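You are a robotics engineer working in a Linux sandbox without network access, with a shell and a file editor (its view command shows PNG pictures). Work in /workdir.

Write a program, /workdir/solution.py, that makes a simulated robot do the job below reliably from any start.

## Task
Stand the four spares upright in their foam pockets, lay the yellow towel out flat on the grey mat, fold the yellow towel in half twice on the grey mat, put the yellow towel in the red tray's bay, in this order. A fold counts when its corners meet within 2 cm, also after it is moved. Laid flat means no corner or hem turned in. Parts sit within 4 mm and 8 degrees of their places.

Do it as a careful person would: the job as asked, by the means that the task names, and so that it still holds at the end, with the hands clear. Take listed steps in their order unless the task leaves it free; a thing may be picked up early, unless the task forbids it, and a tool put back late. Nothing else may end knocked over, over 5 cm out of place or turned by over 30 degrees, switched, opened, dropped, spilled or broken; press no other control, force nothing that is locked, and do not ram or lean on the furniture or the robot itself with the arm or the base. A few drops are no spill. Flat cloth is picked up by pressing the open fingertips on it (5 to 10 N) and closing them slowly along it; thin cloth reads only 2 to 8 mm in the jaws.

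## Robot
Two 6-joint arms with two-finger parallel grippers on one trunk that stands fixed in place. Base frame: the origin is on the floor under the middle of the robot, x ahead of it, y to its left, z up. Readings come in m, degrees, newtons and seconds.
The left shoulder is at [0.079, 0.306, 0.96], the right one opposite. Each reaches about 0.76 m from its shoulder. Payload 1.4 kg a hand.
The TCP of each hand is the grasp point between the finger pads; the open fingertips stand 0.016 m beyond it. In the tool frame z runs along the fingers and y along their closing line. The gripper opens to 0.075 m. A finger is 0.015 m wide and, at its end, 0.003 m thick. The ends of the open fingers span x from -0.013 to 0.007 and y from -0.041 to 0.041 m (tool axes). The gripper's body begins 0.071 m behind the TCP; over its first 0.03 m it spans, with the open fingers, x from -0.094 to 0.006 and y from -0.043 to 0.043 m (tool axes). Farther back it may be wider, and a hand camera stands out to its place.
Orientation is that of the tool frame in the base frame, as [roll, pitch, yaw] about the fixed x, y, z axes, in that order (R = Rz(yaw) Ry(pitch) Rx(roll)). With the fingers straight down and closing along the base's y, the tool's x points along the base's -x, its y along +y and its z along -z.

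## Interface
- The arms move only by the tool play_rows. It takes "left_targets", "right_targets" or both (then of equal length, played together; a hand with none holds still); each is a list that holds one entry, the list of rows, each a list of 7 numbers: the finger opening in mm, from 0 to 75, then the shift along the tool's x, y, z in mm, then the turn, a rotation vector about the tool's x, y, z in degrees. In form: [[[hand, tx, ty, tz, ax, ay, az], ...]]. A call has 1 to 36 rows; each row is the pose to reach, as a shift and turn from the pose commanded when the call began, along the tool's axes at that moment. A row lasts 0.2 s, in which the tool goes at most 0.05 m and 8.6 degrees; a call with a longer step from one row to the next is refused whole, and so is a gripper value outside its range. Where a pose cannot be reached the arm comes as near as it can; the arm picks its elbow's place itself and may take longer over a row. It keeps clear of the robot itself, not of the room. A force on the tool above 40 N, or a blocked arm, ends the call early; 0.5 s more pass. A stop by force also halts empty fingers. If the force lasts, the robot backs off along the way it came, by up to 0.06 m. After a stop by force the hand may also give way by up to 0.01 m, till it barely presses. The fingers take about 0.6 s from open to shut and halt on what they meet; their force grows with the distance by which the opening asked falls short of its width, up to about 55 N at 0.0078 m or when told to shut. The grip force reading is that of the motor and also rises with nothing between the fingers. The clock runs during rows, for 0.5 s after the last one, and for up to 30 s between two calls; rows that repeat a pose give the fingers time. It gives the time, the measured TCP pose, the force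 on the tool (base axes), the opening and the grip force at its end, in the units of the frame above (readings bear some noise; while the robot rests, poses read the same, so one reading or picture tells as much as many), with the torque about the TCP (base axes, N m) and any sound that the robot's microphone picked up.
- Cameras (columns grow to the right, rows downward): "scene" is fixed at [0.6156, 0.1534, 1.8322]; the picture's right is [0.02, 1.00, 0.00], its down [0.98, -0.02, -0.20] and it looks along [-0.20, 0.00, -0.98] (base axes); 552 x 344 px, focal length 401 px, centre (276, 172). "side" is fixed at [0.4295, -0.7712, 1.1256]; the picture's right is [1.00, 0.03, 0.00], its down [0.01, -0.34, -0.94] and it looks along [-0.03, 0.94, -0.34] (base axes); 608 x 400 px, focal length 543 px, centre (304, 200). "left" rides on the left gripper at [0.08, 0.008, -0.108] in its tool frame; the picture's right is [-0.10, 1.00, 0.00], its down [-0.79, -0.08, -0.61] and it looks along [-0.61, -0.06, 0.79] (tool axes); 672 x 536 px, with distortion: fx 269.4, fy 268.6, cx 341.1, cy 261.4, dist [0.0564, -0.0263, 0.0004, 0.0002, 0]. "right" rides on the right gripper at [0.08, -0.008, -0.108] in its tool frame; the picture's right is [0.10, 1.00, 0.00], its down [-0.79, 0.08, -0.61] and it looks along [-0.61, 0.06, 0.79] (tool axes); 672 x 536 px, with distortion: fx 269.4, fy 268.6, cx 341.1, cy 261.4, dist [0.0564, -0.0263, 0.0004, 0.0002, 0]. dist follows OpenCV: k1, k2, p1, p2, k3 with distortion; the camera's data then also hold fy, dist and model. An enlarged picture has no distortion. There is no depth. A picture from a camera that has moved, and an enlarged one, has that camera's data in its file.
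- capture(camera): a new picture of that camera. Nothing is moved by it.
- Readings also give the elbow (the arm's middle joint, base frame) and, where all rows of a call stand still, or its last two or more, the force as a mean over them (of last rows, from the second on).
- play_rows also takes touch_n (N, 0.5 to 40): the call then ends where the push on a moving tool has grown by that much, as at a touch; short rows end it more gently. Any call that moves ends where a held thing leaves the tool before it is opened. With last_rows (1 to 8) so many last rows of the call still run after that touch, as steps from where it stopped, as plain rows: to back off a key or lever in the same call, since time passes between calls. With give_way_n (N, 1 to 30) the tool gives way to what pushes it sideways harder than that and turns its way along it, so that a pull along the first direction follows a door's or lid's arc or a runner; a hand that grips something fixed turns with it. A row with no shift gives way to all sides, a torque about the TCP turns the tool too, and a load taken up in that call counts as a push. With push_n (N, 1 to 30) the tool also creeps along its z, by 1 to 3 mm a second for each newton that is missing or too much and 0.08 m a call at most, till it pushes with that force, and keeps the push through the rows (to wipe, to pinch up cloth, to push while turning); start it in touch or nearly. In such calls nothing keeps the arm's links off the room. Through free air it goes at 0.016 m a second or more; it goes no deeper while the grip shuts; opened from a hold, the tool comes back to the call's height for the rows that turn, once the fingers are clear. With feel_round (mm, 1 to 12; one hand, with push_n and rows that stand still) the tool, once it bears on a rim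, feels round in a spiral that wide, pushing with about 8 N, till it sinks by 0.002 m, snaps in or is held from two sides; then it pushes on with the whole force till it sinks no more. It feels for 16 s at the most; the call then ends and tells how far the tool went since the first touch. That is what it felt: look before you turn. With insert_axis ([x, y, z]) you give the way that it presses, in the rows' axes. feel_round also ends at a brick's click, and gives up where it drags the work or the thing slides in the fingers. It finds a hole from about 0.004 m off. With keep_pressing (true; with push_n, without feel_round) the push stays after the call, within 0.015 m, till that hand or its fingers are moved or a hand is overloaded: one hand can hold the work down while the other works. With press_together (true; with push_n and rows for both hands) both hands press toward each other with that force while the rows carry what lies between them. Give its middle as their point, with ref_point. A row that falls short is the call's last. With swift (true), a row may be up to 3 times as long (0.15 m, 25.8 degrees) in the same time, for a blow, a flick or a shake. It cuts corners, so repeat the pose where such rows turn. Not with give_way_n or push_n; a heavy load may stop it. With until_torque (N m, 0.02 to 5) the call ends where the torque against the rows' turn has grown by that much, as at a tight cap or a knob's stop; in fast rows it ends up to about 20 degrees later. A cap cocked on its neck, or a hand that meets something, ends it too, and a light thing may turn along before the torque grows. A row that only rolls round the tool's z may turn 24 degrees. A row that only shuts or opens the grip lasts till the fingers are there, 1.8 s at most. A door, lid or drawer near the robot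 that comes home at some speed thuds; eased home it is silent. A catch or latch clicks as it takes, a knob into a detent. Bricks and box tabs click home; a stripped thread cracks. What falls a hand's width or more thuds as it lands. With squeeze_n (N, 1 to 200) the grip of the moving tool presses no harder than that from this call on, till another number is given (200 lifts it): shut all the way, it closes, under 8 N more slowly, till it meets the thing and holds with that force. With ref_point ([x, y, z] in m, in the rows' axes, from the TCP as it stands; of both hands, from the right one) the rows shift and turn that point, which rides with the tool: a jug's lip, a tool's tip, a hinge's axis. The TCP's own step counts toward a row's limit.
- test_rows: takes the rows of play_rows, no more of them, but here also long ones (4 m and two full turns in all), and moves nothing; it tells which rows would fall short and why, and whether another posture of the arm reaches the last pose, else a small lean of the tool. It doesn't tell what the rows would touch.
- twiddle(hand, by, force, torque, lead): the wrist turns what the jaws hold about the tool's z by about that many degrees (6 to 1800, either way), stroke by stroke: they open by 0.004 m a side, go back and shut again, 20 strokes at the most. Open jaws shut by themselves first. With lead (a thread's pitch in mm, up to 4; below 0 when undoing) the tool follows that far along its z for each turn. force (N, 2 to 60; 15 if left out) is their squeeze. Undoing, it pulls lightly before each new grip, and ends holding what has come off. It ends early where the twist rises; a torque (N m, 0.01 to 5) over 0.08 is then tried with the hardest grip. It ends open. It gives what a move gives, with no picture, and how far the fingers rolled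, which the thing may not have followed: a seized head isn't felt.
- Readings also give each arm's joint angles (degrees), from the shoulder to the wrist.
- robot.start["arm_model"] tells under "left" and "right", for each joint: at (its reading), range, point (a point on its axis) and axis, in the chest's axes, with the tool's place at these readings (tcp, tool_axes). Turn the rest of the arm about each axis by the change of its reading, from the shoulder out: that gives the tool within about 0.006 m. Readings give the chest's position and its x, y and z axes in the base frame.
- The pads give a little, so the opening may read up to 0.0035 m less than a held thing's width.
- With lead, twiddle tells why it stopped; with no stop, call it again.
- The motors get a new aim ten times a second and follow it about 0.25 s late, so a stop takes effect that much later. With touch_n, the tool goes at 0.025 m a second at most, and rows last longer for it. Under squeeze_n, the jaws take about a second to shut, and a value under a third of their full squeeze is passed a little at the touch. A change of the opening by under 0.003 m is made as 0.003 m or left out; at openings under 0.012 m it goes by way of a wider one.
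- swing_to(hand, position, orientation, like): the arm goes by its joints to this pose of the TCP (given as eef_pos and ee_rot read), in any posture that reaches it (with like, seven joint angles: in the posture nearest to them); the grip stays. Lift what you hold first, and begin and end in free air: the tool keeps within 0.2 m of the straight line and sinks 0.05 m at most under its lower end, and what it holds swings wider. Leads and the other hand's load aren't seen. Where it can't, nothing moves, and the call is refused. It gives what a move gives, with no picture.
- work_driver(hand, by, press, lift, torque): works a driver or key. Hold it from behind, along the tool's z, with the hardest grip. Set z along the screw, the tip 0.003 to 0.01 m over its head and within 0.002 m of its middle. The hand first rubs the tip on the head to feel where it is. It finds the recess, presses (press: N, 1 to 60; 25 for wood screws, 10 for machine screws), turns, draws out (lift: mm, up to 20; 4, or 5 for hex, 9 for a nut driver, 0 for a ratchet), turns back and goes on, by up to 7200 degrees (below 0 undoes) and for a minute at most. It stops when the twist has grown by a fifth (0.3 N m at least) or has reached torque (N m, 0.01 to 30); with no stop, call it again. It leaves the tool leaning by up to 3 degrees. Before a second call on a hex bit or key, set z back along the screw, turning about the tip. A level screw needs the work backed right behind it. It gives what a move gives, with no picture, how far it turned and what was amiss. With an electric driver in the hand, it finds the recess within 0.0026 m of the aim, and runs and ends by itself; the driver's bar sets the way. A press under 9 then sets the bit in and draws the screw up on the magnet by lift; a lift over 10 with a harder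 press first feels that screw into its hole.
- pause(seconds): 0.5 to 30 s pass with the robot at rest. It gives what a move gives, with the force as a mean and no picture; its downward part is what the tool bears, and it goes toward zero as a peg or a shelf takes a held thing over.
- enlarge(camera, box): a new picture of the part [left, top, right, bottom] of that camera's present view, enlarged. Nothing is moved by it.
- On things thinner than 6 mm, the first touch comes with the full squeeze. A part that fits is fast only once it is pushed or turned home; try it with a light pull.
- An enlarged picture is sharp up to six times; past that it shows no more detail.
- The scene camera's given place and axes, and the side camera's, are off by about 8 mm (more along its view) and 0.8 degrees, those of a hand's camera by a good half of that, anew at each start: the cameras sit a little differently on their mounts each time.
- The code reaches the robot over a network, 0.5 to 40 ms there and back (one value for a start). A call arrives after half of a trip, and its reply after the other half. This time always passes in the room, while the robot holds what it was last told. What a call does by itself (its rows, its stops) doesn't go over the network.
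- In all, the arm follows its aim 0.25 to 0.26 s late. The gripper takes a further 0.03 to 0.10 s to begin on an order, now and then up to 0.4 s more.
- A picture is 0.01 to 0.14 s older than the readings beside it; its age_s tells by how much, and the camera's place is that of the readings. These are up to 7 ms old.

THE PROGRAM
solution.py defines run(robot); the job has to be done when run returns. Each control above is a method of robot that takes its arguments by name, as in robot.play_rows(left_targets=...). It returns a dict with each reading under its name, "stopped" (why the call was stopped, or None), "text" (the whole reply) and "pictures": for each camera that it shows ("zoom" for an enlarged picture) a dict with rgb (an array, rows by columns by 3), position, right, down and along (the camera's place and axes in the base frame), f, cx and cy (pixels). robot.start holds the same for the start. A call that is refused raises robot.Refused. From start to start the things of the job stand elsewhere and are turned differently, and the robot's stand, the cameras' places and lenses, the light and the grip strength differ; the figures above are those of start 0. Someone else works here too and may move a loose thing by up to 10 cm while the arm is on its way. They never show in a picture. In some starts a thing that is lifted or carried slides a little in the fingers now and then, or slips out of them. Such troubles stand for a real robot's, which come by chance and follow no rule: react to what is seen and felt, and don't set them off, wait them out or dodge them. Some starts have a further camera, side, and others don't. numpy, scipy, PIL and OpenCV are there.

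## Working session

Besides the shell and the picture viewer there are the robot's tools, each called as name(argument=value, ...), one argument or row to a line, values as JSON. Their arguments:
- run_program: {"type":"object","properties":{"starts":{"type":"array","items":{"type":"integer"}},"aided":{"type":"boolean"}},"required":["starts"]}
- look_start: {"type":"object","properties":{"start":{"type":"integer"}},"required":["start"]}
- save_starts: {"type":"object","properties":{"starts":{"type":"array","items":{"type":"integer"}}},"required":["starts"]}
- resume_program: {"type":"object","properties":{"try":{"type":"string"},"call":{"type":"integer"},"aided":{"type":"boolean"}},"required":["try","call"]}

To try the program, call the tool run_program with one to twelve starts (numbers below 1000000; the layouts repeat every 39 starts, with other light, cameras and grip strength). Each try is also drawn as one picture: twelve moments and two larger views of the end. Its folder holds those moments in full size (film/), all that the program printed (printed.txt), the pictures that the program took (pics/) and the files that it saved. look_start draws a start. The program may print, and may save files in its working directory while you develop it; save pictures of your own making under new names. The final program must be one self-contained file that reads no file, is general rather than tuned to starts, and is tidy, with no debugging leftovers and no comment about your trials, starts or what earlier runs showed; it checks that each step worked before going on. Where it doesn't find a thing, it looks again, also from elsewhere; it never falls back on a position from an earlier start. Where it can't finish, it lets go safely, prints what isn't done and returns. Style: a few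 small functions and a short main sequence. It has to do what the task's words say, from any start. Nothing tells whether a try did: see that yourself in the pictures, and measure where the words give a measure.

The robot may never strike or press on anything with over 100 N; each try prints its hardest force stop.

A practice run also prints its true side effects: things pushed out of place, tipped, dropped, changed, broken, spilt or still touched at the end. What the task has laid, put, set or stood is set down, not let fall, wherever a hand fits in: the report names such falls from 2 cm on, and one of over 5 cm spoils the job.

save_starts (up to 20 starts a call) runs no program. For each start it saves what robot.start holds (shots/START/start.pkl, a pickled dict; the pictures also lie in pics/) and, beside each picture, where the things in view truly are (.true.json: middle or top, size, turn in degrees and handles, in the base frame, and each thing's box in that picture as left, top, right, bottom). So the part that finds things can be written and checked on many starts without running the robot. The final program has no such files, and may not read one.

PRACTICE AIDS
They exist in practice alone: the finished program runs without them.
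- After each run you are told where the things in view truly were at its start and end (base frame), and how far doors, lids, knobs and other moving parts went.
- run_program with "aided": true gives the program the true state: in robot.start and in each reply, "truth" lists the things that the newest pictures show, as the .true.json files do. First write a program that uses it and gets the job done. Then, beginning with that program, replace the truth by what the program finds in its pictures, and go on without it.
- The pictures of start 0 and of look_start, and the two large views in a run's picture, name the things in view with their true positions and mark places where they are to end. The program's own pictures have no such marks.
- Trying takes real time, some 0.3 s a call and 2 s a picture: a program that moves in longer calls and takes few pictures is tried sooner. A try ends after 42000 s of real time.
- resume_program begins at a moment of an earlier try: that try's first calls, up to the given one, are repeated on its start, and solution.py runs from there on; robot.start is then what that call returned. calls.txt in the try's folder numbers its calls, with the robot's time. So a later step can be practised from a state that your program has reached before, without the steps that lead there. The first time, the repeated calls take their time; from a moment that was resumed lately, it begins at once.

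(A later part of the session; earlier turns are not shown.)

```bash
cd /workdir; cat src/c_arm.py src/d_room.py
```

```text
# ---------------------------------------------------------------- arms

JOINTS = [0, 1, 3, 4, 5, 6]
BACKLASH = np.radians([0.22, 0.0, 0.0, 0.2, 0.0, 0.47])
SLACK = np.radians([0.3, 1.32, 0.95, 0.8, 0.5, 0.5]) + BACKLASH  # how far a joint trails its command
STIFFNESS = np.array([80.0, 80.0, 80.0, 10.0, 10.0, 10.0])       # N m per radian


class Chain:
    """The kinematics of one arm, up to the middle between its fingertips."""

    def __init__(self, start, hand, error=np.zeros(12)):
        model, chest = start["arm_model"][hand], np.array(start["chest position"])
        points, axes = np.array(model["point"])[JOINTS] + chest, np.array(model["axis"])[JOINTS]
        tool = Rotation.from_matrix(np.transpose(model["tool_axes"])).as_matrix()
        self.home = np.radians(model["at"])[JOINTS] - error[:6]
        self.range = np.radians(model["range"])[JOINTS].T
        self.safe = self.range + np.radians([[1, 1, 20, 1, 1, 1], [-1] * 6])
        self.easy = self.range + np.radians([[4, 4, 30, 4, 4, 4], [-4] * 6])
        self.tip = shifted((model["tcp"] + chest + FINGERTIP * tool[:, 2], tool), error[6:], points[0])
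        self.points = np.array([shifted((p, tool), error[6:], points[0])[0] for p in points])
        self.axes = np.array([turn(error[9:]) @ unit(a) for a in axes])

    def pose(self, q):
        """The fingertip pose at these joint angles, and its Jacobian."""
        R, t, points, axes = np.eye(3), np.zeros(3), [], []
        for point, axis, angle in zip(self.points, self.axes, q - self.home):
            points.append(R @ point + t)
            axes.append(R @ axis)
            R = R @ turn(axis * angle)
            t = points[-1] - R @ point
        p = R @ self.tip[0] + t
        return (p, R @ self.tip[1]), np.c_[np.cross(axes, p - points), axes].T

    def solve(self, goal, q=None, limits=None):
        """Joint angles that reach the goal's position and, as nearly as the arm can, its orientation."""
        low, high = self.easy if limits is None else limits
        q = np.clip(self.guess(goal) if q is None else q, low, high)
        for weights in np.repeat([[1.0, 0.02], [1.0, 0.007]], 3, axis=1):
            for _ in range(30):
                (p, R), J = self.pose(q)
                error = np.r_[weights * np.r_[goal[0] - p, angle_of(goal[1] @ R.T)], np.zeros(6)]
                slopes = np.r_[J * weights[:, None], 0.07 * weights[3] * np.eye(6)]
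                step = lsq_linear(slopes, error, (low - q, high - q), "bvls").x
                q = q + step * min(1, 0.3 / (np.abs(step).max() + 1e-9))
                if np.abs(step).max() < 3e-4:
                    break
        return q

    def guess(self, goal):
        q = np.radians([0.0, 45, 80, 50, 90, 0])
        q[0] = bearing(goal[0] - self.points[0]) * self.axes[0, 2]
        (_, R), J = self.pose(q)
        q[5] = angle_of(goal[1] @ R.T) @ J[3:, 5]
        return q


class Arm:
    """One arm: its readings, what it was last told, and what its camera has shown of its errors."""

    def __init__(self, start, hand):
        self.start, self.hand = start, hand
        self.stated = self.true = Chain(start, hand)
        self.base = self.stated.points[0]
        # Errors of the six joints, of the base's pose and of the camera's mount.
        self.error = np.zeros(18)
        self.doubt = spread([0.015] + [0.035] * 5, [0.015, 0.015, 0.004], [0.004, 0.004, 0.012],
                            [0.005] * 3, [0.006] * 3)
        self.play, self.strain, self.sag = np.zeros(6), np.zeros(6), np.radians([0, -0.22, -0.25, 0, 0, 0])
        self.read(start)
        self.command, self.aim, self.q_seen = self.reading, self.pose, self.q
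        self.opening, self.grey = 0.075, None

    def read(self, reply):
        R = Rotation.from_euler("xyz", reply[self.hand + "_ee_rot"], degrees=True).as_matrix()
        self.reading = reply[self.hand + "_eef_pos"] + FINGERTIP * R[:, 2], R
        self.angles = [float(angle) for angle in reply[self.hand + "_joint angles"]]
        self.q = self.stated.solve(self.reading, np.radians(self.angles)[JOINTS], self.stated.range) - self.play
        self.pose = self.true.pose(self.q)[0]
        self.width, self.squeeze = reply[self.hand + "_grip_width"], reply[self.hand + "_gripper_force"]
        self.force = np.array(reply[self.hand + "_force"])

    def nearest(self, goal):
        """The pose that the arm would take for this goal."""
        return self.true.pose(self.true.solve(goal))[0]

    def reaches(self, goal, slant=0.02):
        p, R = self.nearest(goal)
        return norm(p - goal[0]) < 0.002 and norm(angle_of(R @ goal[1].T)) < slant

    def commands(self, path, forces):
        """Poses to command so that the soft joints follow the path and press with these forces."""
        lag = self.stated.solve(self.command, self.q, self.stated.range) - self.q - self.strain - self.sag
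        lag = np.clip(lag, -1.6 * SLACK, 1.6 * SLACK)
        low, high, poses = np.minimum(-SLACK, lag), np.maximum(SLACK, lag), []
        for before, q, force in zip([self.q] + path, path, forces):
            lag = np.clip(lag + 12 * (q - before), low, high)
            self.strain = self.true.pose(q)[1][:3].T @ force / STIFFNESS
            told = np.clip(q + lag + self.strain + self.sag, *(self.stated.range + [[0.01], [-0.01]]))
            poses.append(self.stated.pose(told)[0])
        self.lag, self.play = lag, BACKLASH * np.clip(lag / SLACK, -1, 1)
        return poses

    def row(self, pose, opening):
        (p0, R0), (p, R) = self.command, pose
        shift = R0.T @ (p - p0 - FINGERTIP * (R - R0)[:, 2])
        return np.r_[opening * 1000, shift * 1000, np.degrees(angle_of(R0.T @ R))].tolist()

    def camera(self, picture):
        """The camera's believed pose, and how it depends on the errors."""
        (eye, axes), (p, R) = View.stated_pose(picture), self.reading
        mount = R.T @ (eye - p), R.T @ axes
        mount = shifted(mount, self.error[12:], mount[0])
        (p, R), J = self.true.pose(self.q)
        eye = p + R @ mount[0]
        slopes = np.c_[lever(eye - p) @ J, lever(eye - self.base), np.kron(np.eye(2), R)]
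        return (eye, R @ mount[1]), slopes

    def finger_offset(self, pictures):
        """How far from their stated place, in tool axes, the pictures show the ends of the open fingers."""
        view, (p, R) = View(pictures[-1]), self.reading
        light = cv2.GaussianBlur(np.float32([picture["rgb"] for picture in pictures]).max((0, 3)), (0, 0), 0.5)
        ends = np.array([p + R @ [0.007, side * (self.width / 2 + 0.0015), 0] for side in (-1, 1)])
        patch, found = np.stack(np.meshgrid(np.arange(-30, 30, 0.25), np.arange(-26, 36, 0.25)), -1), []
        for pixel in view.project(ends):
            values = view.sample(light, pixel + patch)
            blobs = ndimage.label(values < np.percentile(values, [4, 50]).mean())[0]
            rows, columns = np.nonzero(blobs == np.bincount(blobs[-1], blobs[-1] > 0).argmax())
            found.append(pixel + [patch[0, columns[rows < rows.min() + 6], 0].mean(), patch[rows.min(), 0, 1]])
        a, b = view.rays(found)
        depths = np.linalg.lstsq(np.c_[-a, b], ends[1] - ends[0], rcond=None)[0]
        return R.T @ (view.pose[0] + np.c_[a, b] @ depths / 2 - ends.mean(0))

    def learn_fingers(self, offset):
        slopes = np.c_[np.zeros((3, 12)), -lever(np.array([-0.075, 0, 0.124]))[:3]]
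        left_over = spread([0.0006] * 3)
        self.learn(slopes, slopes @ self.doubt @ slopes.T + left_over, offset - slopes @ self.error, left_over)

    def learn(self, slopes, prior, change, left_over):
        """Kalman update from a fit that began with this prior and ended at change with left_over doubt."""
        gain = self.doubt @ slopes.T @ np.linalg.inv(prior)
        self.error = self.error + gain @ change
        self.doubt = self.doubt - gain @ (prior - left_over) @ gain.T
        self.true = Chain(self.start, self.hand, self.error[:12])
        self.pose = self.true.pose(self.q)[0]


def lever(arm):
    """How a small shift and turn about a pivot move a point at this distance from it."""
    return np.block([[np.eye(3), np.cross(np.eye(3), arm).T], [np.zeros((3, 3)), np.eye(3)]])


def between(a, b, share):
    return a[0] + (b[0] - a[0]) * share, a[1] @ turn(angle_of(a[1].T @ b[1]) * share)


def around(base, a, b, share):
    """A point on the way from a to b, which is straight except where it would pass close to the base."""
    p = a + (b - a) * share
    out, least = at_height(p - base, 0), min(0.22, norm((a - base)[:2]), norm((b - base)[:2]))
    return p + unit(out) * max(0.0, least - norm(out))


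def rows_needed(a, b):
    return max(norm(b[0] - a[0]) / 0.046, norm(angle_of(a[1].T @ b[1])) / 0.146)


class Rig:
    """The robot: moves both arms in the frame of the bench, and takes located pictures."""

    def __init__(self, robot):
        self.robot, self.t = robot, 0.0
        self.arm = {hand: Arm(robot.start, hand) for hand in HANDS}
        self.scene = robot.start["pictures"]["scene"]
        self.bench, self.terrain, self.spares, self.missed = None, None, make_spares(), []

    def call(self, control, **arguments):
        try:
            reply = getattr(self.robot, control)(**arguments)
        except self.robot.Refused as refusal:
            raise Trouble(f"the robot refused {control}: {refusal}") from refusal
        if "left_eef_pos" in reply:
            for arm in self.arm.values():
                arm.read(reply)
                if reply.get("stopped"):
                    arm.command, arm.strain = arm.reading, np.zeros(6)
        self.last = reply  #dbg
        self.t = reply.get("t", self.t)
        if "truth" in reply: self.truth = {**getattr(self, "truth", {}), **{t["name"]: t for t in reply["truth"]}}  #dbg
        return reply

    def play(self, paths, openings=None, forces=None, **options):
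        """Follows joint paths of equal length."""
        count = len(next(iter(paths.values())))
        plans, rows = {}, {hand: [] for hand in paths}
        for hand, path in paths.items():
            arm = self.arm[hand]
            push = np.broadcast_to((forces or {}).get(hand, 0.0), (count, 3))
            plans[hand] = [arm.command] + arm.commands(path, push)
            arm.aim = arm.true.pose(path[-1])[0]
        for i in range(count):
            parts = int(max(rows_needed(*plan[i:i + 2]) for plan in plans.values())) + 1
            for hand, plan in plans.items():
                opening = openings[hand][i] if openings else self.arm[hand].opening
                rows[hand] += [(between(*plan[i:i + 2], (k + 1) / parts), opening) for k in range(parts)]
        while rows[hand]:
            turned = [max(norm(self.arm[h].row(*rows[h][k])[4:]) for h in rows) for k in range(len(rows[hand]))]
            length = min(36, np.argmax(np.r_[turned, 180] > 165))
            self.send({h: r[:length] for h, r in rows.items()}, **options)
            rows = {h: r[length:] for h, r in rows.items()}
        for hand in paths: a = self.arm[hand]; note(f"   t={self.t} {hand} p={a.pose[0]} e={np.round((a.pose[0] - a.aim[0]) * 1000, 1)} r={np.degrees(angle_of(a.pose[1] @ a.aim[1].T)).round(1)} tilt={np.degrees(tilt(-a.pose[1][:, 2])):.0f} F={a.force} w={a.width} g={a.squeeze} dq={np.degrees(a.q - paths[hand][-1]).round(1)}")  #dbg

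    def send(self, rows, **options):
        """Plays one call of poses with openings, and makes sure that it ran to its end."""
        targets = {hand + "_targets": [[self.arm[hand].row(*row) for row in rows[hand]]] for hand in rows}
        reply = self.call("play_rows", **targets, **options)
        short = any("out of reach" in key for key in reply)
        for hand, (*_, (pose, opening)) in rows.items():
            self.arm[hand].opening = opening
            if short:
                self.regain(hand)
            elif not reply["stopped"]:
                self.arm[hand].command = pose
        if short or reply["stopped"]:
            note("SHORT" if short else "STOP", self.t, reply["stopped"], [v for k, v in reply.items() if "out of reach" in k])  #dbg
            raise Trouble("a move was stopped" if reply["stopped"] else "an arm cannot go there")

    def regain(self, hand):
        """Commands a hand to where it is, since a call that fell short leaves its last command unknown."""
        arm = self.arm[hand]
        p, R = arm.command = raised(arm.reading, 0.004)
        arm.strain, angles = np.zeros(6), Rotation.from_matrix(R).as_euler("xyz", degrees=True)
        with contextlib.suppress(Trouble):
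            self.call("swing_to", hand=hand, position=(p - FINGERTIP * R[:, 2]).tolist(), orientation=angles.tolist(),
                      like=arm.angles)

    def move(self, ways, step=0.04, swing=False, opening=None, **options):
        """Takes each hand through its poses: along straight lines, or round its base with swing."""
        ways = {hand: way if isinstance(way, list) else [way] for hand, way in ways.items()}
        paths = {hand: [self.arm[hand].q] for hand in ways}
        legs = list(zip(*ways.values()))
        for goals in legs:
            ends = {}
            for hand, goal in zip(ways, goals):
                chain = self.arm[hand].true
                ends[hand] = [(q, chain.pose(q)[0]) for q in (paths[hand][-1], chain.solve(goal))]
            length = max(max(norm(b[0] - a[0]) / step, np.abs(q1 - q0).max() / 0.14)
                         for (q0, a), (q1, b) in ends.values())
            shares = np.linspace(0, 1, int(length) + 2)[1:]
            if goals is legs[-1] and length * step > 0.012:
                shares = np.r_[shares[:-1], 1 - shares[0] * np.array([0.4, 0.12, 0])]
            for hand, ((q0, a), (q1, b)) in ends.items():
                chain = self.arm[hand].true
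                for share in shares:
                    q, p = q0 + (q1 - q0) * share, a[0] + (b[0] - a[0]) * share
                    if swing:
                        p = around(self.arm[hand].base, a[0], b[0], share)
                    paths[hand].append(chain.solve((p, chain.pose(q)[0][1]), q, chain.safe))
        for hand in ways if opening is not None else ():
            self.arm[hand].opening = opening
        self.play({hand: path[1:] for hand, path in paths.items()}, **options)

    def travel(self, goals, height=TRAVEL, **options):
        """Goes up to a safe height, across, and down to the goals."""
        ways = {}
        for hand, (p, R) in goals.items():
            here, turned = self.arm[hand].pose
            ways[hand] = [(at_height(here, max(here[2], height)), turned), (at_height(p, max(p[2], height)), R), (p, R)]
        legs = [k for k in range(3) if k == 1 or any(
            norm(way[k][0] - (way[1][0] if k else self.arm[hand].pose[0])) > 0.005 for hand, way in ways.items())]
        self.move({hand: [way[k] for k in legs] for hand, way in ways.items()}, 0.045, swing=True, **options)

    def settle(self, goals, tolerance=0.0015, tries=2):
        """Repeats the move until the hands have got there."""
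        for _ in range(tries):
            off = {hand: goal for hand, goal in goals.items() if norm(self.arm[hand].pose[0] - goal[0]) > tolerance}
            if not off:
                return
            self.move(off)

    def lift(self, hands, height, **options):
        self.move({h: (self.arm[h].pose[0] + height * Z, self.arm[h].aim[1]) for h in hands}, **options)

    def grip(self, hands, opening, **options):
        targets = {hand + "_targets": [[[opening * 1000] + [0.0] * 6]] for hand in hands}
        self.call("play_rows", **targets, **options)
        for hand in hands:
            self.arm[hand].opening = opening
        note("   grip", self.t, [(self.arm[h].width, self.arm[h].squeeze) for h in hands], self.last["stopped"])  #dbg

    def park(self, hands=HANDS):
        """Swings the hands aside, out of the scene camera's view of the bench."""
        ways = {}
        for hand in hands:
            out = heading({"left": 1.33, "right": -0.26}[hand])
            goal = at_height(self.arm[hand].base + 0.22 * out, 0.98)
            if norm(self.arm[hand].pose[0] - goal) > 0.02:
                ways[hand] = goal, hand_down(np.cross(Z, out))
        if ways:
            self.travel(ways)

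    def look(self, hand):
        """A picture from a hand, located on the bench by its edges; this also corrects the arm's model."""
        arm = self.arm[hand]
        picture = self.call("capture", camera=hand)["pictures"][hand]
        drift = min(1.0, np.abs(arm.q - arm.q_seen).max() / 0.5)
        arm.doubt, arm.q_seen = arm.doubt + drift * spread([0.004] * 6, [0.001] * 3, [0] * 9), arm.q
        pose, slopes = arm.camera(picture)
        prior = slopes @ arm.doubt @ slopes.T + spread([0.0005] * 3, [0.002] * 3)
        view, edges = View(picture, pose), self.bench.edges(pose[0])
        arm.grey = view.classify(view.find_grey(self.bench.mat.centre, 0.42) if arm.grey is None else arm.grey).grey
        reaches = (48, 32, 20, 12, 6, 3) if np.trace(prior[3:, 3:]) > 0.03 ** 2 else (16, 10, 6, 3)
        change, left_over, agreeing = fit_edges(view, lambda x: (shifted(pose, x, pose[0]), edges), prior, reaches)
        before = arm.pose  #dbg
        if len(agreeing) >= 20:
            arm.learn(slopes, prior, change, left_over)
            view.pose = shifted(pose, change, pose[0])
        note("   look", hand, len(agreeing), "d", ((arm.pose[0] - before[0]) * 1000).round(1), np.degrees(change[3:]).round(1), "sd", (np.sqrt(np.diag(left_over))[:3] * 1000).round(1))  #dbg
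        self.keep(picture, view, hand)  #dbg
        return view

    def get_bearings(self):
        """Finds the bench, and from above it where each hand and its fingertips truly are."""
        self.park()
        self.bench = Bench(self.call("capture", camera="scene")["pictures"]["scene"])
        pictures = {hand: [] for hand in HANDS}
        for ahead, aside, up, twist in ((-0.1, 0.16, 0.2, 0.3), (-0.05, 0.15, 0.13, -0.3), (-0.08, 0.15, 0.11, 0.1)):
            middle = self.bench.mat.centre + [ahead, -0.03, up]
            self.move({h: (middle + SIDE[h] * aside * Y, hand_down(heading(np.pi / 2 - SIDE[h] * twist)))
                       for h in HANDS}, 0.045, swing=True, opening=0.075)
            for hand in HANDS:
                pictures[hand].append(self.look(hand).picture)
        for hand, arm in self.arm.items():
            arm.learn_fingers(arm.finger_offset(pictures[hand]))
            note("FINGERS", hand, (arm.finger_offset(pictures[hand]) * 1000).round(1))  #dbg

    def enlarge(self, camera, view, centre, radius):
        """An enlarged picture of what a camera, located by this view, sees around a point."""
        pixels = view.project(centre + radius * np.r_[view.pose[1].T[:2], -view.pose[1].T[:2]])
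        box = np.clip([pixels.min(0), pixels.max(0)], 0, view.limit + 1).round().astype(int)
        if (box[1] - box[0]).min() < 10:
            raise Trouble("a place is out of the camera's view")
        picture = self.call("enlarge", camera=camera, box=box.ravel().tolist())["pictures"]["zoom"]
        pose = view.pose[0], view.pose[1] @ View.stated_pose(view.picture)[1].T @ View.stated_pose(picture)[1]
        closer = View(picture, pose).classify(self.bench.grey if camera == "scene" else view.grey)
        self.keep(picture, closer, "zoom" if camera == "scene" else "near")  #dbg
        return closer

    def overview(self, centre, radius):
        return self.enlarge("scene", View(self.scene, self.bench.eye), centre, radius)

    def keep(self, picture, view, tag):  #dbg
        self.kept = getattr(self, "kept", 0) + 1  #dbg
        pickle.dump(dict(picture=picture, pose=view.pose, grey=view.grey, spares={s.name: s.pose for s in self.spares}, bench=dict(eye=self.bench.eye, **{n: (r.centre, r.yaw, r.size) for n, r in vars(self.bench).items() if isinstance(r, Rect)}), t=self.t, truth=getattr(self, "truth", None), arms={h: dict(pose=a.pose, reading=a.reading, width=a.width, error=a.error) for h, a in self.arm.items()}), open(f"v{self.kept:03d}_{tag}.pkl", "wb"))  #dbg
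        note("   view", self.kept, tag)  #dbg


# ---------------------------------------------------------------- room for the hands

@functools.cache
def hand_points(opening):
    """Points on the outside of a hand, in tool axes from the middle between its fingertips."""
    points = [[0.087 + a, b, -0.133 + c] for a, b, c in 0.017 * np.r_[np.eye(3), -np.eye(3)]]
    points += [[x, 0, -0.135] for x in (0.02, 0.045)]
    for up in (0.0, 0.008, 0.016, 0.026, 0.04, 0.056, 0.071):
        back, thick = np.interp(up, [0, 0.04, 0.058, 0.071], [0.009, 0.04, 0.06, 0.094]), 0.003 + 0.54 * up
        for x in np.linspace(0.007, -back, 2 + int(back / 0.012)):
            points += [[x, side * (opening / 2 + t), -up] for side in (-1, 1) for t in (0, thick / 2, thick)]
    points += [[x, y, -0.08] for x in (-0.094, -0.044, 0.006) for y in (-0.043, 0, 0.043)]
    points += [[-0.044 + 0.035 * a, 0.035 * b, -up] for a, b, _ in map(heading, range(6)) for up in (0.13, 0.19)]
    return np.array(points)


class Terrain:
    """A map of the heights on the bench."""

    STEP, MIDDLE, SIZE = 0.002, np.array([0.5, 0.1, TABLE]), (1.0, 1.6)

    def __init__(self, bench, spares):
        self.grid = level_grid(self.MIDDLE, self.SIZE, self.STEP)
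        self.table = Rect(bench.mat.point(TABLE_SHIFT, 0), bench.mat.yaw, TABLE_SIZE)
        walled = np.abs(self.table.local(self.grid)[..., 1]) > TABLE_SIZE[1] / 2 + 0.01
        self.tops = np.where(walled, TABLE + 0.17, TABLE).astype(np.float32)
        for rect in (bench.board, bench.tray, bench.foam, bench.bay, Rect(DECK_TOP * Z, 0, DECK_SIZE)):
            self.cover(rect.corners(), rect.centre[2])
        for spare in spares:
            self.cover(placed(bench.foam.pose, section(spare.size + 0.005) + spare.pocket * Y), POCKET_FLOOR)

    def cells(self, points):
        cells = np.rint((np.asarray(points)[..., :2] - self.grid[0, 0, :2]) / self.STEP).astype(np.int32)
        return np.clip(cells, 0, np.subtract(self.tops.shape, 1), dtype=np.int32)

    def cover(self, points, top):
        cv2.fillConvexPoly(self.tops, cv2.convexHull(self.cells(points)[:, ::-1].copy()), float(top))

    def heap_up(self, view, colour, height):
        """Adds the heaps of cloth of this colour that a view shows."""
        mask = (view.classes_at(view.project(self.grid + 0.015 * Z)) & colour > 0).astype(np.uint8)
        mask = cv2.morphologyEx(mask, cv2.MORPH_CLOSE, np.ones((5, 5)))
        depth = cv2.distanceTransform(cv2.morphologyEx(mask, cv2.MORPH_OPEN, np.ones((13, 13))), cv2.DIST_L2, 3)
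        self.tops = np.maximum(self.tops, TABLE + np.minimum(height, np.sqrt(depth * self.STEP * 2.2 * height)))

    def including(self, spares):
        terrain = copy.copy(self)
        terrain.tops = self.tops.copy()
        for points in (placed(spare.pose, spare.hull) for spare in spares if spare.pose):
            terrain.cover(points, points[:, 2].max())
        return terrain

    def at(self, points):
        cells = self.cells(points)
        return self.tops[cells[..., 0], cells[..., 1]]

    def gaps(self, points, margin=0.0):
        """How high points are above the highest ground within a margin."""
        shifts = margin * np.array([X, Y, -X, -Y]) if margin else [0.0]
        return points[..., 2] - np.max([self.at(points + shift) for shift in shifts], 0)

    def hides(self, points):
        return self.gaps(points, 0.006) < -0.004
```

```bash
cd /workdir; cat src/e_spare_sight.py src/f_spare_plans.py
```

```text
# ---------------------------------------------------------------- finding the spares

POCKET_PLAY = 0.00186
FAIR_FIT, GOOD_FIT = 0.85, 1.3  # of at most 2
HONEY, PRINTED = YELLOW | AMBER, UNSEEN << 1
LIGHT = WHITE | UNSEEN << 2  # white, or any dull tone where it is in the shade
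POSTURES = ((0, 0), (0.26, 1), (0.4, 1), (np.pi / 2, 0), (np.pi / 2, 1), (np.pi, 0))  # lean, and whether it may vary


def section(size):
    """32 points anticlockwise round a circle or, if the size's sides differ, a rectangle."""
    ring = np.array([heading(k * np.pi / 16) for k in range(32)])
    return ring / (1 if size[0] == size[1] else np.abs(ring).max(1, keepdims=True)) * [size[0], size[1], 0] / 2


def edge_rows(starts, ends, inner, outer):
    return np.c_[(starts + ends) / 2, ends - starts, inner, outer]


def moved_edges(edges, pose):
    return np.c_[placed(pose, edges[:, :3]), edges[:, 3:6] @ pose[1].T, edges[:, 6:]]


def fit_pose(view, edges, pose, prior, reaches):
    """The pose near this one at which edge samples, given in its frame, fit the view; and the share that agrees.

    The reaches tell how far, in metres, each round of the fit looks for the edges."""
    def model(x):
        return view.pose, moved_edges(edges, shifted(pose, x, pose[0]))

    sight = (pose[0] - view.pose[0]) @ pose[1]
    change, _, agreeing = fit_edges(view, model, prior, np.int32(np.multiply(reaches, view.focal[0] / norm(sight)) + 2))
    lengths = np.linalg.norm(np.cross(edges[:, 3:6], sight), axis=1)
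    return shifted(pose, change, pose[0]), lengths[agreeing].sum() / lengths.sum()


def fit_foam(view, bench, spares, prior):
    """The foam's pose as its pockets and the tray round it show it, and the share of their edges that is seen."""
    for spare in spares:
        if spare.pose:
            hidden = cv2.convexHull(np.int32(view.project(placed(spare.pose, 1.04 * spare.hull))))
            cv2.fillConvexPoly(view.classes, hidden, UNSEEN)
    pose = bench.foam.pose
    edges = np.vstack([edge_rows(s.rim, np.roll(s.rim, -1, 0), [DULL] * 32, [DULL] * 32) for s in spares]
                      + [moved_edges(tray_edges(bench.tray, view.pose[0], 0.004), inverse(pose))])
    edges = edges[view.classes_at(view.project(placed(pose, edges[:, :3]))) != UNSEEN]
    if len(edges) < 20:
        raise Trouble("the foam is not in view")
    return fit_pose(view, edges, pose, prior, (0.006, 0.004, 0.002, 0.001, 0.0005))


class Spare:
    """A spare: its shape as a mesh of coloured faces, the place of its pocket, and where it was last seen.

    Its surfaces run from the middle of its foot to that of its top, each to a share of its width and height."""

    def __init__(self, name, size, pocket, marks, surfaces, squeeze, crest=0.0, reversible=False):
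        self.name, self.size, self.pocket, self.marks = name, np.array(size), pocket, marks
        self.squeeze, self.reversible, self.round = squeeze, reversible, size[0] == size[1]
        self.pose, self.seated = None, False
        profile, colours = [np.zeros(2)], []
        for width, height, colour in surfaces:
            count = int(norm((profile[-1] - (width, height)) * [size[1] / 2, size[2]]) / 0.005) + 1
            profile += list(np.linspace(profile[-1], (width, height), count + 1)[1:])
            colours += [[colour] * 32] * count
        mesh = np.array([section(size) * width + (height - 0.5) * size[2] * Z for width, height in profile])
        self.quads = np.array([mesh[:-1], np.roll(mesh[:-1], -1, 1), np.roll(mesh[1:], -1, 1), mesh[1:]])
        self.middles = self.quads.mean(0)
        self.normals = np.cross(self.quads[2] - self.quads[0], self.quads[3] - self.quads[1]) / 2
        self.sure = np.array(colours)
        self.maybe = np.select([self.sure & PRINTED > 0, self.sure == HONEY, self.sure == DARK, self.sure == LIGHT],
                               [ANY, HONEY | WOOD, DARK | GREY, DULL], self.sure)
        self.sure &= ANY
        self.vivid = self.sure[0, 0] & ~DULL
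        self.hull = np.vstack([section(size)[::2] + up * Z for up in np.linspace(-0.5, 0.5, 4) * size[2]])
        self.hull = np.vstack([self.hull, (size[2] / 2 + crest) * Z])
        self.rim = section(self.size + POCKET_PLAY) + pocket * Y

    def seat(self, foam):
        """The spare's pose in its pocket, from the pose of the foam's top."""
        return compose(foam, (np.array([0, self.pocket, POCKET_FLOOR - FOAM_TOP + self.size[2] / 2]), np.eye(3)))

    def is_sunk(self, foam):
        off = placed(inverse(self.seat(foam)), self.pose[0])
        return norm(off[:2]) < 0.008 and off[2] < 0.006

    def shows_at(self, view, pose):
        """Whether the view has the spare's colour where its upper half would be in this pose."""
        points = placed(pose, self.middles[self.middles[..., 2] > 0])
        return np.mean(view.classes_at(view.project(points)) == self.marks[0]) > 0.2

    def match(self, view, centres, turns, ground=None):
        """For each pose, the area of the faces that show in their colours less that of those that don't."""
        middles, normals = (v.reshape(-1, 3)[::3] for v in (self.middles, self.normals))
        sure, maybe = self.sure.ravel()[::3], self.maybe.ravel()[::3]
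        sight = (view.pose[0] - centres)[:, None] @ turns - middles
        points = centres[:, None] + middles @ turns.transpose(0, 2, 1)
        area = ((sight * normals).sum(2) / np.linalg.norm(sight, axis=2)).clip(0)
        if ground:
            area[ground.hides(points)] = 0
        classes = view.classes_at(view.project(points))
        return (area * (1 * (classes & sure > 0) - (classes & (maybe | UNSEEN) == 0))).sum(1), area @ (sure > 0)

    def likeness(self, view, ground, pose):
        gain, area = self.match(view, pose[0][None], pose[1][None], ground)
        return gain[0] / max(area[0], 1e-6)

    def search(self, view, seed, ground, lean, free):
        """The pose with this lean, resting on the ground near the seed, that best matches the view's colours."""
        random = np.random.default_rng(0)
        spins, azimuths = random.integers(0, 4, 240) * np.pi / 2, random.uniform(0, 2 * np.pi, 240)
        turns = Rotation.from_euler("zxz", np.c_[spins, np.full(240, lean), azimuths]).as_matrix()
        centres = seed + random.normal(0, 0.008, (240, 3))
        for scatter in (1.2, 0.8, 0.5, 0.3, 0.2, 0):
            centres[:, 2] -= ground.gaps(centres[:, None] + 0.9 * self.hull @ turns.transpose(0, 2, 1)).min(1) - 0.002
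            best = np.tile(np.argsort(-self.match(view, centres, turns)[0])[:10], 12)
            nudges = random.normal(0, scatter, (120, 6)) * (np.arange(120) >= 10)[:, None]
            centres = centres[best] + 0.003 * nudges[:, :3]
            turns = Rotation.from_rotvec([0.1 * free, 0.1 * free, 0.2] * nudges[:, 3:]).as_matrix() @ turns[best]
        return centres[0], turns[0]

    def edges(self, eye):
        """Samples of the outline, the borders between colours and the top's rim, for an eye in the spare's frame."""
        facing, rows = ((eye - self.middles) * self.normals).sum(2) > 0, []
        top = self.normals[..., 2] > 0.9 * np.linalg.norm(self.normals, axis=2)
        for k, shift in enumerate(((1, 0), (0, -1), (-1, 0), (0, 1))):
            starts, ends = self.quads[k], self.quads[(k + 1) % 4]
            open_to, sure, maybe, rim = (np.roll(v, shift, (0, 1)) for v in (facing, self.sure, self.maybe, top))
            border = ((sure > 0) | (self.sure == DARK)) & (sure & self.sure == 0) | rim & ~top & (k == 2)
            outer = np.where(open_to, maybe, ANY & ~self.sure & ~self.vivid)
            shown = facing & (self.sure > 0) & (starts != ends).any(2) & (~open_to | border) & (outer > 0)
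            rows.append(edge_rows(starts[shown], ends[shown], self.maybe[shown], outer[shown]))
        return np.vstack(rows)

    def fit(self, view, ground, pose, prior):
        """A score for the pose near this one at which the spare's edges fit a close view, and that pose."""
        for reaches in ((0.005, 0.004), (0.003, 0.002), (0.001, 0.0006, 0.0006)):
            edges = self.edges(placed(inverse(pose), view.pose[0]))
            edges = edges[~ground.hides(placed(pose, edges[:, :3]))]
            if len(edges) < 8:
                return 0.0, pose
            pose, support = fit_pose(view, edges, pose, prior, reaches)
        return support + self.likeness(view, ground, pose) - 40 * max(0, self.depth_in(ground, pose) - 0.004), pose

    def depth_in(self, ground, pose):
        return -ground.gaps(placed(pose, self.hull * [0.7, 0.7, 1] if pose[1][2, 2] > 0.5 else self.hull)).min()

    def label_agrees(self, view, pose):
        """From 1, if the end in view is a printed top or a plain foot, to -1 if it is not."""
        sight = unit(placed(inverse(pose), view.pose[0]))[2]
        end = placed(pose, level_grid(np.sign(sight) * self.size[2] / 2 * Z, 0.7 * self.size[:2], 0.001))
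        contrast = view.sample(view.tone, view.project(end))[..., 0].std()
        return np.clip(4 * sight, -1, 1) * np.clip(contrast / 0.03 - 2, -1, 1)

    def oddness(self, view, ground, pose):
        """How much speaks against a pose: leaning on level ground, standing on its head, or a misplaced label."""
        lean, level = tilt(pose[1][:, 2]), np.ptp(ground.at(placed(pose, 1.2 * self.hull))) < 0.003
        return ((0.05 + 0.4 * level) * (abs(np.sin(2 * lean)) > 0.25) + 0.15 * (lean > 2.5)
                - 0.2 * (not self.round and self.label_agrees(view, pose)))

    def seek(self, view, ground, near, top, last=None):
        """The best fit of the spare near a point, where its top is expected in that direction."""
        fits, guesses = [(FAIR_FIT, None)], [(last, 0)] if last else []
        for lean, free in POSTURES:
            centre, found = self.search(view, near, ground, lean, free)
            guesses += [((centre, R), free) for R in [found] + [found * [1, -1, -1]] * (lean == np.pi / 2)
                        if R[:, 2] @ top > 0 or not self.reversible]
        for guess, free in guesses:
            score, pose = self.fit(view, ground, guess, spread(0.003, 0.003, 0.002, [0.015 + 0.1 * free] * 2, 0.1))
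            change = norm(pose[1][:, 2] - top)
            fits.append((score - self.oddness(view, ground, pose) - 0.02 * change - min(0.1, 0.3 * change), pose))
        note("   find", self.name, near, [(round(np.degrees(tilt(f[1][1][:, 2]))), round(float(f[0]), 2)) for f in fits[1:]])  #dbg
        return max(fits, key=first)

    def find_again(self, view, ground):
        """Finds the spare near its last pose, at the distance from the camera at which it rests on the ground."""
        self.pose = self.seek(view, ground, self.pose[0], self.pose[1][:, 2], self.pose)[1]
        if self.pose and abs(depth := self.depth_in(ground, self.pose)) < 0.005:
            sight = unit(view.pose[0] - self.pose[0])
            self.pose = self.pose[0] + depth * (Z + sight[2] * at_height(sight, 0)), self.pose[1]
        return self.pose is not None

    def find_in_hand(self, view, ground, expected, hand):
        """The spare's pose between the pads of a hand, along which it may have slid or swung; with its score."""
        best, axes = (FAIR_FIT, expected), np.kron(np.eye(2), hand[1])
        prior = axes @ spread(0.003, 0.001, 0.003, 0.015, 0.05, 0.015) @ axes.T
        for swing, slide in itertools.product((0, 0.3, -0.3, 0.7, -0.7), (0, 0.005, -0.005, 0.012)):
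            guess = shifted(expected, np.r_[-slide * Z, swing * hand[1][:, 1]], placed(hand, -0.008 * Z))
            score, pose = self.fit(view, ground, guess, prior)
            change = 20 * norm(pose[0] - expected[0]) + norm(pose[1][:, 2] - expected[1][:, 2])
            best = max(best, (score - min(0.5, change), pose), key=first)
            if best[0] > 1.5:
                break
        return best

    def sightings(self, view, ground, others):
        """Places on the table, away from the others, where a wide view may show the spare; the likeliest first."""
        grid, found = level_grid(ground.table.centre + 0.03 * Z, ground.table.size - 0.04, 0.003), []
        masks = [(view.classes_at(view.project(grid)) & mark > 0).astype(np.float32) for mark in self.marks]
        peaks = np.max([cv2.GaussianBlur(m, (0, 0), 3.5) - 2 * cv2.GaussianBlur(m, (0, 0), 12) for m in masks], 0)
        for _ in range(8):
            for point in others:
                peaks[np.linalg.norm((grid - point)[..., :2], axis=2) < 0.028] = -1
            others = [grid.reshape(-1, 3)[peaks.argmax()]]
            poses = [self.search(view, others[0], ground, lean, 0) for lean in (0, np.pi / 2)]
            found.append(max(((self.likeness(view, ground, pose), pose[0]) for pose in poses), key=first))
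        return [centre for likeness, centre in sorted(found, key=first, reverse=True)
                if likeness > 0.3 and ground.table.outside(centre) < -0.015]


def make_spares():
    box = [(1, 0, GREEN), (1, 1, GREEN), (0.9, 1, GREEN), (0, 1, GREEN | PRINTED)]
    jar = [(1, 0, HONEY), (1, 0.705, HONEY), (1.005, 1, LIGHT), (0.8, 1, LIGHT), (0, 1, WHITE | PRINTED)]
    reel = [(1, 0, BLUE), (1, 0.06, BLUE), (1, 0.8, PRINTED), (1, 0.94, ANY & ~BLUE), (1, 1, BLUE), (0, 1, BLUE)]
    capacitor = [(1.0, 0, WHITE), (1.0, 0.99, LIGHT), (0.92, 1.02, PRINTED), (0, 1.02, DARK)]
    return [Spare("crimp box", (0.052, 0.028, 0.032), -0.028, [GREEN], box, 20),
            Spare("flux jar", (0.042, 0.042, 0.0333), 0.030, [WHITE, WHITE | AMBER], jar, 30),
            Spare("solder reel", (0.036, 0.036, 0.034), 0.084, [BLUE, BLUE | NAVY], reel, 30, reversible=True),
            Spare("capacitor", (0.030, 0.030, 0.050), -0.082, [WHITE, WHITE | DARK], capacitor, 30, crest=0.006)]


# ---------------------------------------------------------------- planning a spare's move

YAWS = np.array([turn(Z * k * np.pi / 12) for k in range(24)])


def awkwardness(arm, points, turns):
    """How hard poses are for an arm, by their reach, their lean and the roll of the wrist."""
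    out = (points - arm.base) * [1, 1, 0]
    reach = np.linalg.norm(out, axis=-1, keepdims=True)
    lean = np.clip(3.7 * (reach - 0.45), 0, 0.8)
    slant = np.linalg.norm(turns[..., 2] - np.sin(lean) * out / reach + np.cos(lean) * Z, axis=-1)
    roll = 1 + (turns[..., 0] * out / reach).sum(-1)
    return slant + 0.15 * roll ** 2 + 4 * (np.abs(reach[..., 0] - 0.36) - 0.1).clip(0)


def grasps(spare):
    """Poses of the fingertips in the spare's frame that come from above, with their prices and widths."""
    up = spare.pose[1][2]
    for closing in YAWS @ heading(bearing(np.cross(up, Z))) if spare.round else (X, Y, -X, -Y):
        for pitch in np.arange(-16, 16) * np.pi / 16:
            R = hand_down(closing, pitch)
            if abs(closing @ up) < 0.35 and R[:, 2] @ up < -0.55:
                depths = [(0, spare.size[2] - 0.027 if abs(pitch) < 0.3 else 0.011)]
                for price, depth in depths + [(0.5, 0.004)] * int(up[2] > 0.5):
                    middle = np.clip(-3 * R[2, 2], -1, 1) * (spare.size[2] / 2 - depth) * Z
                    yield price, (middle + R @ [0.002, 0, 0.008], R), norm(spare.size * closing)


def spots(rig, spare, ground, hand, handy):
    """Clear level places on the mat and in the bay, with their prices; handy ones are in the right hand's reach."""
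    grid = level_grid(rig.bench.mat.centre - 0.1 * Y, (0.39, 0.72), 0.015).reshape(-1, 3)
    tops = ground.at(grid[:, None] + np.vstack([section((size, size)) for size in (0.03, 0.06, 0.09)]))
    grid[:, 2] = tops.min(1)
    reach, passing = (np.linalg.norm((grid - rig.arm[h].base)[:, :2], axis=1) for h in (hand, "right"))
    prices = (np.linalg.norm(grid - spare.pose[0], axis=1) + 4 * (np.abs(reach - 0.36) - 0.06).clip(0)
              + 4 * (0.28 - grid[:, 0]).clip(0) + 5 * (ground.table.outside(grid) + 0.08).clip(0)
              + (passing > 0.47) * (99 if handy else 0.5) + 99 * (passing < 0.22)
              + 99 * (np.ptp(tops, axis=1) > 0.001) + 99 * (grid[:, 2] > BAY_FLOOR + 0.001)
              + (grid[:, 2] > TABLE + 0.001) * (0.3 if spare.pose[1][2, 2] > 0.8 else 0.8))
    for _ in range(8):
        best = prices.argmin()
        if prices[best] < 99:
            yield grid[best], prices[best]
        prices[np.linalg.norm(grid - grid[best], axis=1) < 0.04] = 99


class Move:
    """A way for a hand to take a spare, and to put it in its "pocket", "stand" it or "lay" it somewhere else."""

    def __init__(self, rig, spare, hand, aim):
        self.rig, self.spare, self.hand, self.aim, self.arm = rig, spare, hand, aim, rig.arm[hand]
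        self.ground = rig.terrain.including([other for other in rig.spares if other is not spare])
        self.grasp = self.target = self.width = self.opening = None

    def room(self, pose, opening, margin):
        return self.ground.gaps(placed(pose, hand_points(round(opening, 3))), margin).min()

    def holds(self, steady):
        """The best ways to take the spare; with steady, near to how the hand is turned now."""
        ways = []
        for price, grasp, width in grasps(self.spare):
            pose = compose(self.spare.pose, grasp)
            price += awkwardness(self.arm, *pose) + abs(pose[1][2, 1]) + steady * norm(pose[1] - self.arm.pose[1]) / 2
            if price < 3 and (self.aim != "pocket" or grasp[1][2, 2] < -0.97):
                for play, margin, extra in ((0.02, 0.008, 0), (0.014, 0.004, 0.25), (0.008, 0.002, 0.6)):
                    if self.room(pose, width + play, margin) > 0.001:
                        ways.append((price + extra, grasp, width, width + play))
                        break
        ways.sort(key=first)
        return [way for way in ways[:80] if self.arm.reaches(compose(self.spare.pose, way[1]))]

    def targets(self, grasp, places):
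        """Poses in which the spare, held like this, could be set down, with their prices."""
        rest = np.eye(3)
        if self.aim == "lay":
            rest = aligned(-at_height(grasp[1][:, 2], 0), Z)
        turns = self.rig.bench.foam.axes @ YAWS[::12 if self.aim == "pocket" and not self.spare.round else 1] @ rest
        for place, price in places:
            centre = place - (self.spare.hull @ rest[2]).min() * Z
            prices = price + awkwardness(self.arm, centre + turns @ grasp[0], turns @ grasp[1])
            prices += 2 * turns[:, :, 2] @ unit(at_height(centre - self.arm.base, 0))
            yield from ((p, (centre, R)) for p, R in zip(prices, turns))

    def choose(self, holds, least_room=0.001):
        """Settles on the easiest of these holds together with a target; tells whether there is one."""
        places = [(at_height(self.rig.bench.foam.point(0, self.spare.pocket), POCKET_FLOOR), 0)]
        if self.aim != "pocket" and holds:
            places = list(spots(self.rig, self.spare, self.ground, self.hand, self.spare.pose[1][2, 2] > 0.8))
        ways = [(hold[0] + price, target, hold) for hold in holds for price, target in self.targets(hold[1], places)]
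        tries = 0
        for _, target, (_, grasp, width, opening) in sorted(ways, key=first)[:4000]:
            pose = compose(target, grasp)
            if tries < 120 and self.room(pose, width + 0.008, 0.002 if self.aim == "pocket" else 0.01) > least_room:
                tries += 1
                if self.arm.reaches(pose):
                    self.grasp, self.target, self.width, self.opening = grasp, target, width, opening
                    note("plan", self.spare.name, self.hand, self.aim, f"price {_:.2f} tries {tries} pick tilt {np.degrees(tilt(-compose(self.spare.pose, grasp)[1][:, 2])):.0f} place tilt {np.degrees(tilt(-pose[1][:, 2])):.0f} open {opening - width:.3f}", target[0])  #dbg
                    return True
        return False

    def has_target(self):
        """Settles on a target that suits the way in which the spare is held; tells whether there is one."""
        return any(self.choose([(0, self.grasp, self.width, self.opening)], room) for room in (0.001, -0.004))

    def route(self):
        """Poses that carry the spare low, round what stands high and clear of the table's edge, to above its target."""
        chain, start, end = self.arm.true, self.arm.pose[0], compose(self.target, self.grasp)
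        end = raised(end, 0.028 if self.aim == "pocket" else 0.015)
        shares = np.linspace(0, 1, int(norm(end[0] - start) / 0.03) + 3)[1:]
        turns = [chain.pose(self.arm.q + share * (chain.solve(end) - self.arm.q))[0][1] for share in shares]
        body = np.vstack([hand_points(round(self.width, 3)), placed(inverse(self.grasp), self.spare.hull)])
        routes = []
        for bend in np.linspace(-0.6, 0.6, 13):
            line = at_height(end[0] - start, 0)
            points = start + np.outer(shares, line) + np.outer(np.sin(np.pi * shares), np.cross(line, Z) * bend)
            gaps = self.ground.gaps(points[:, None] + body @ np.transpose(turns, (0, 2, 1)), 0.015).min(1)
            points[:, 2] += ndimage.maximum_filter1d(0.013 - gaps, 3)
            points[-1, 2] = max(points[-1, 2], end[0][2])
            risk = 2 * (np.abs(np.linalg.norm((points - self.arm.base)[:, :2], axis=1) - 0.38) - 0.14).clip(0)
            risk += 12 * (self.ground.table.outside(points) + 0.1).clip(0) ** 2
            routes.append(((points[:, 2] + risk).mean() + 0.02 * abs(bend), list(zip(points, turns))))
        route = min(routes, key=first)[1]
        return [(at_height(start, max(start[2], route[0][0][2])), self.arm.pose[1])] + route


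def plan_move(rig, spare, near=None):
    """The move that takes the spare furthest on its way to its pocket, if there is one; near is a hand above it."""
    hands = sorted(HANDS, key=lambda hand: norm(rig.arm[hand].base - spare.pose[0]))
    aims = ("stand",) if spare.pose[1][2, 2] > 0.8 else ("stand", "lay")
    for aim, hand in [("pocket", "right")] + [(aim, hand) for aim in aims for hand in hands]:
        move = Move(rig, spare, hand, aim)
        if move.choose(move.holds(steady=hand == near)):
            return move
    raise Trouble(f"the {spare.name} cannot be taken where it lies")
```

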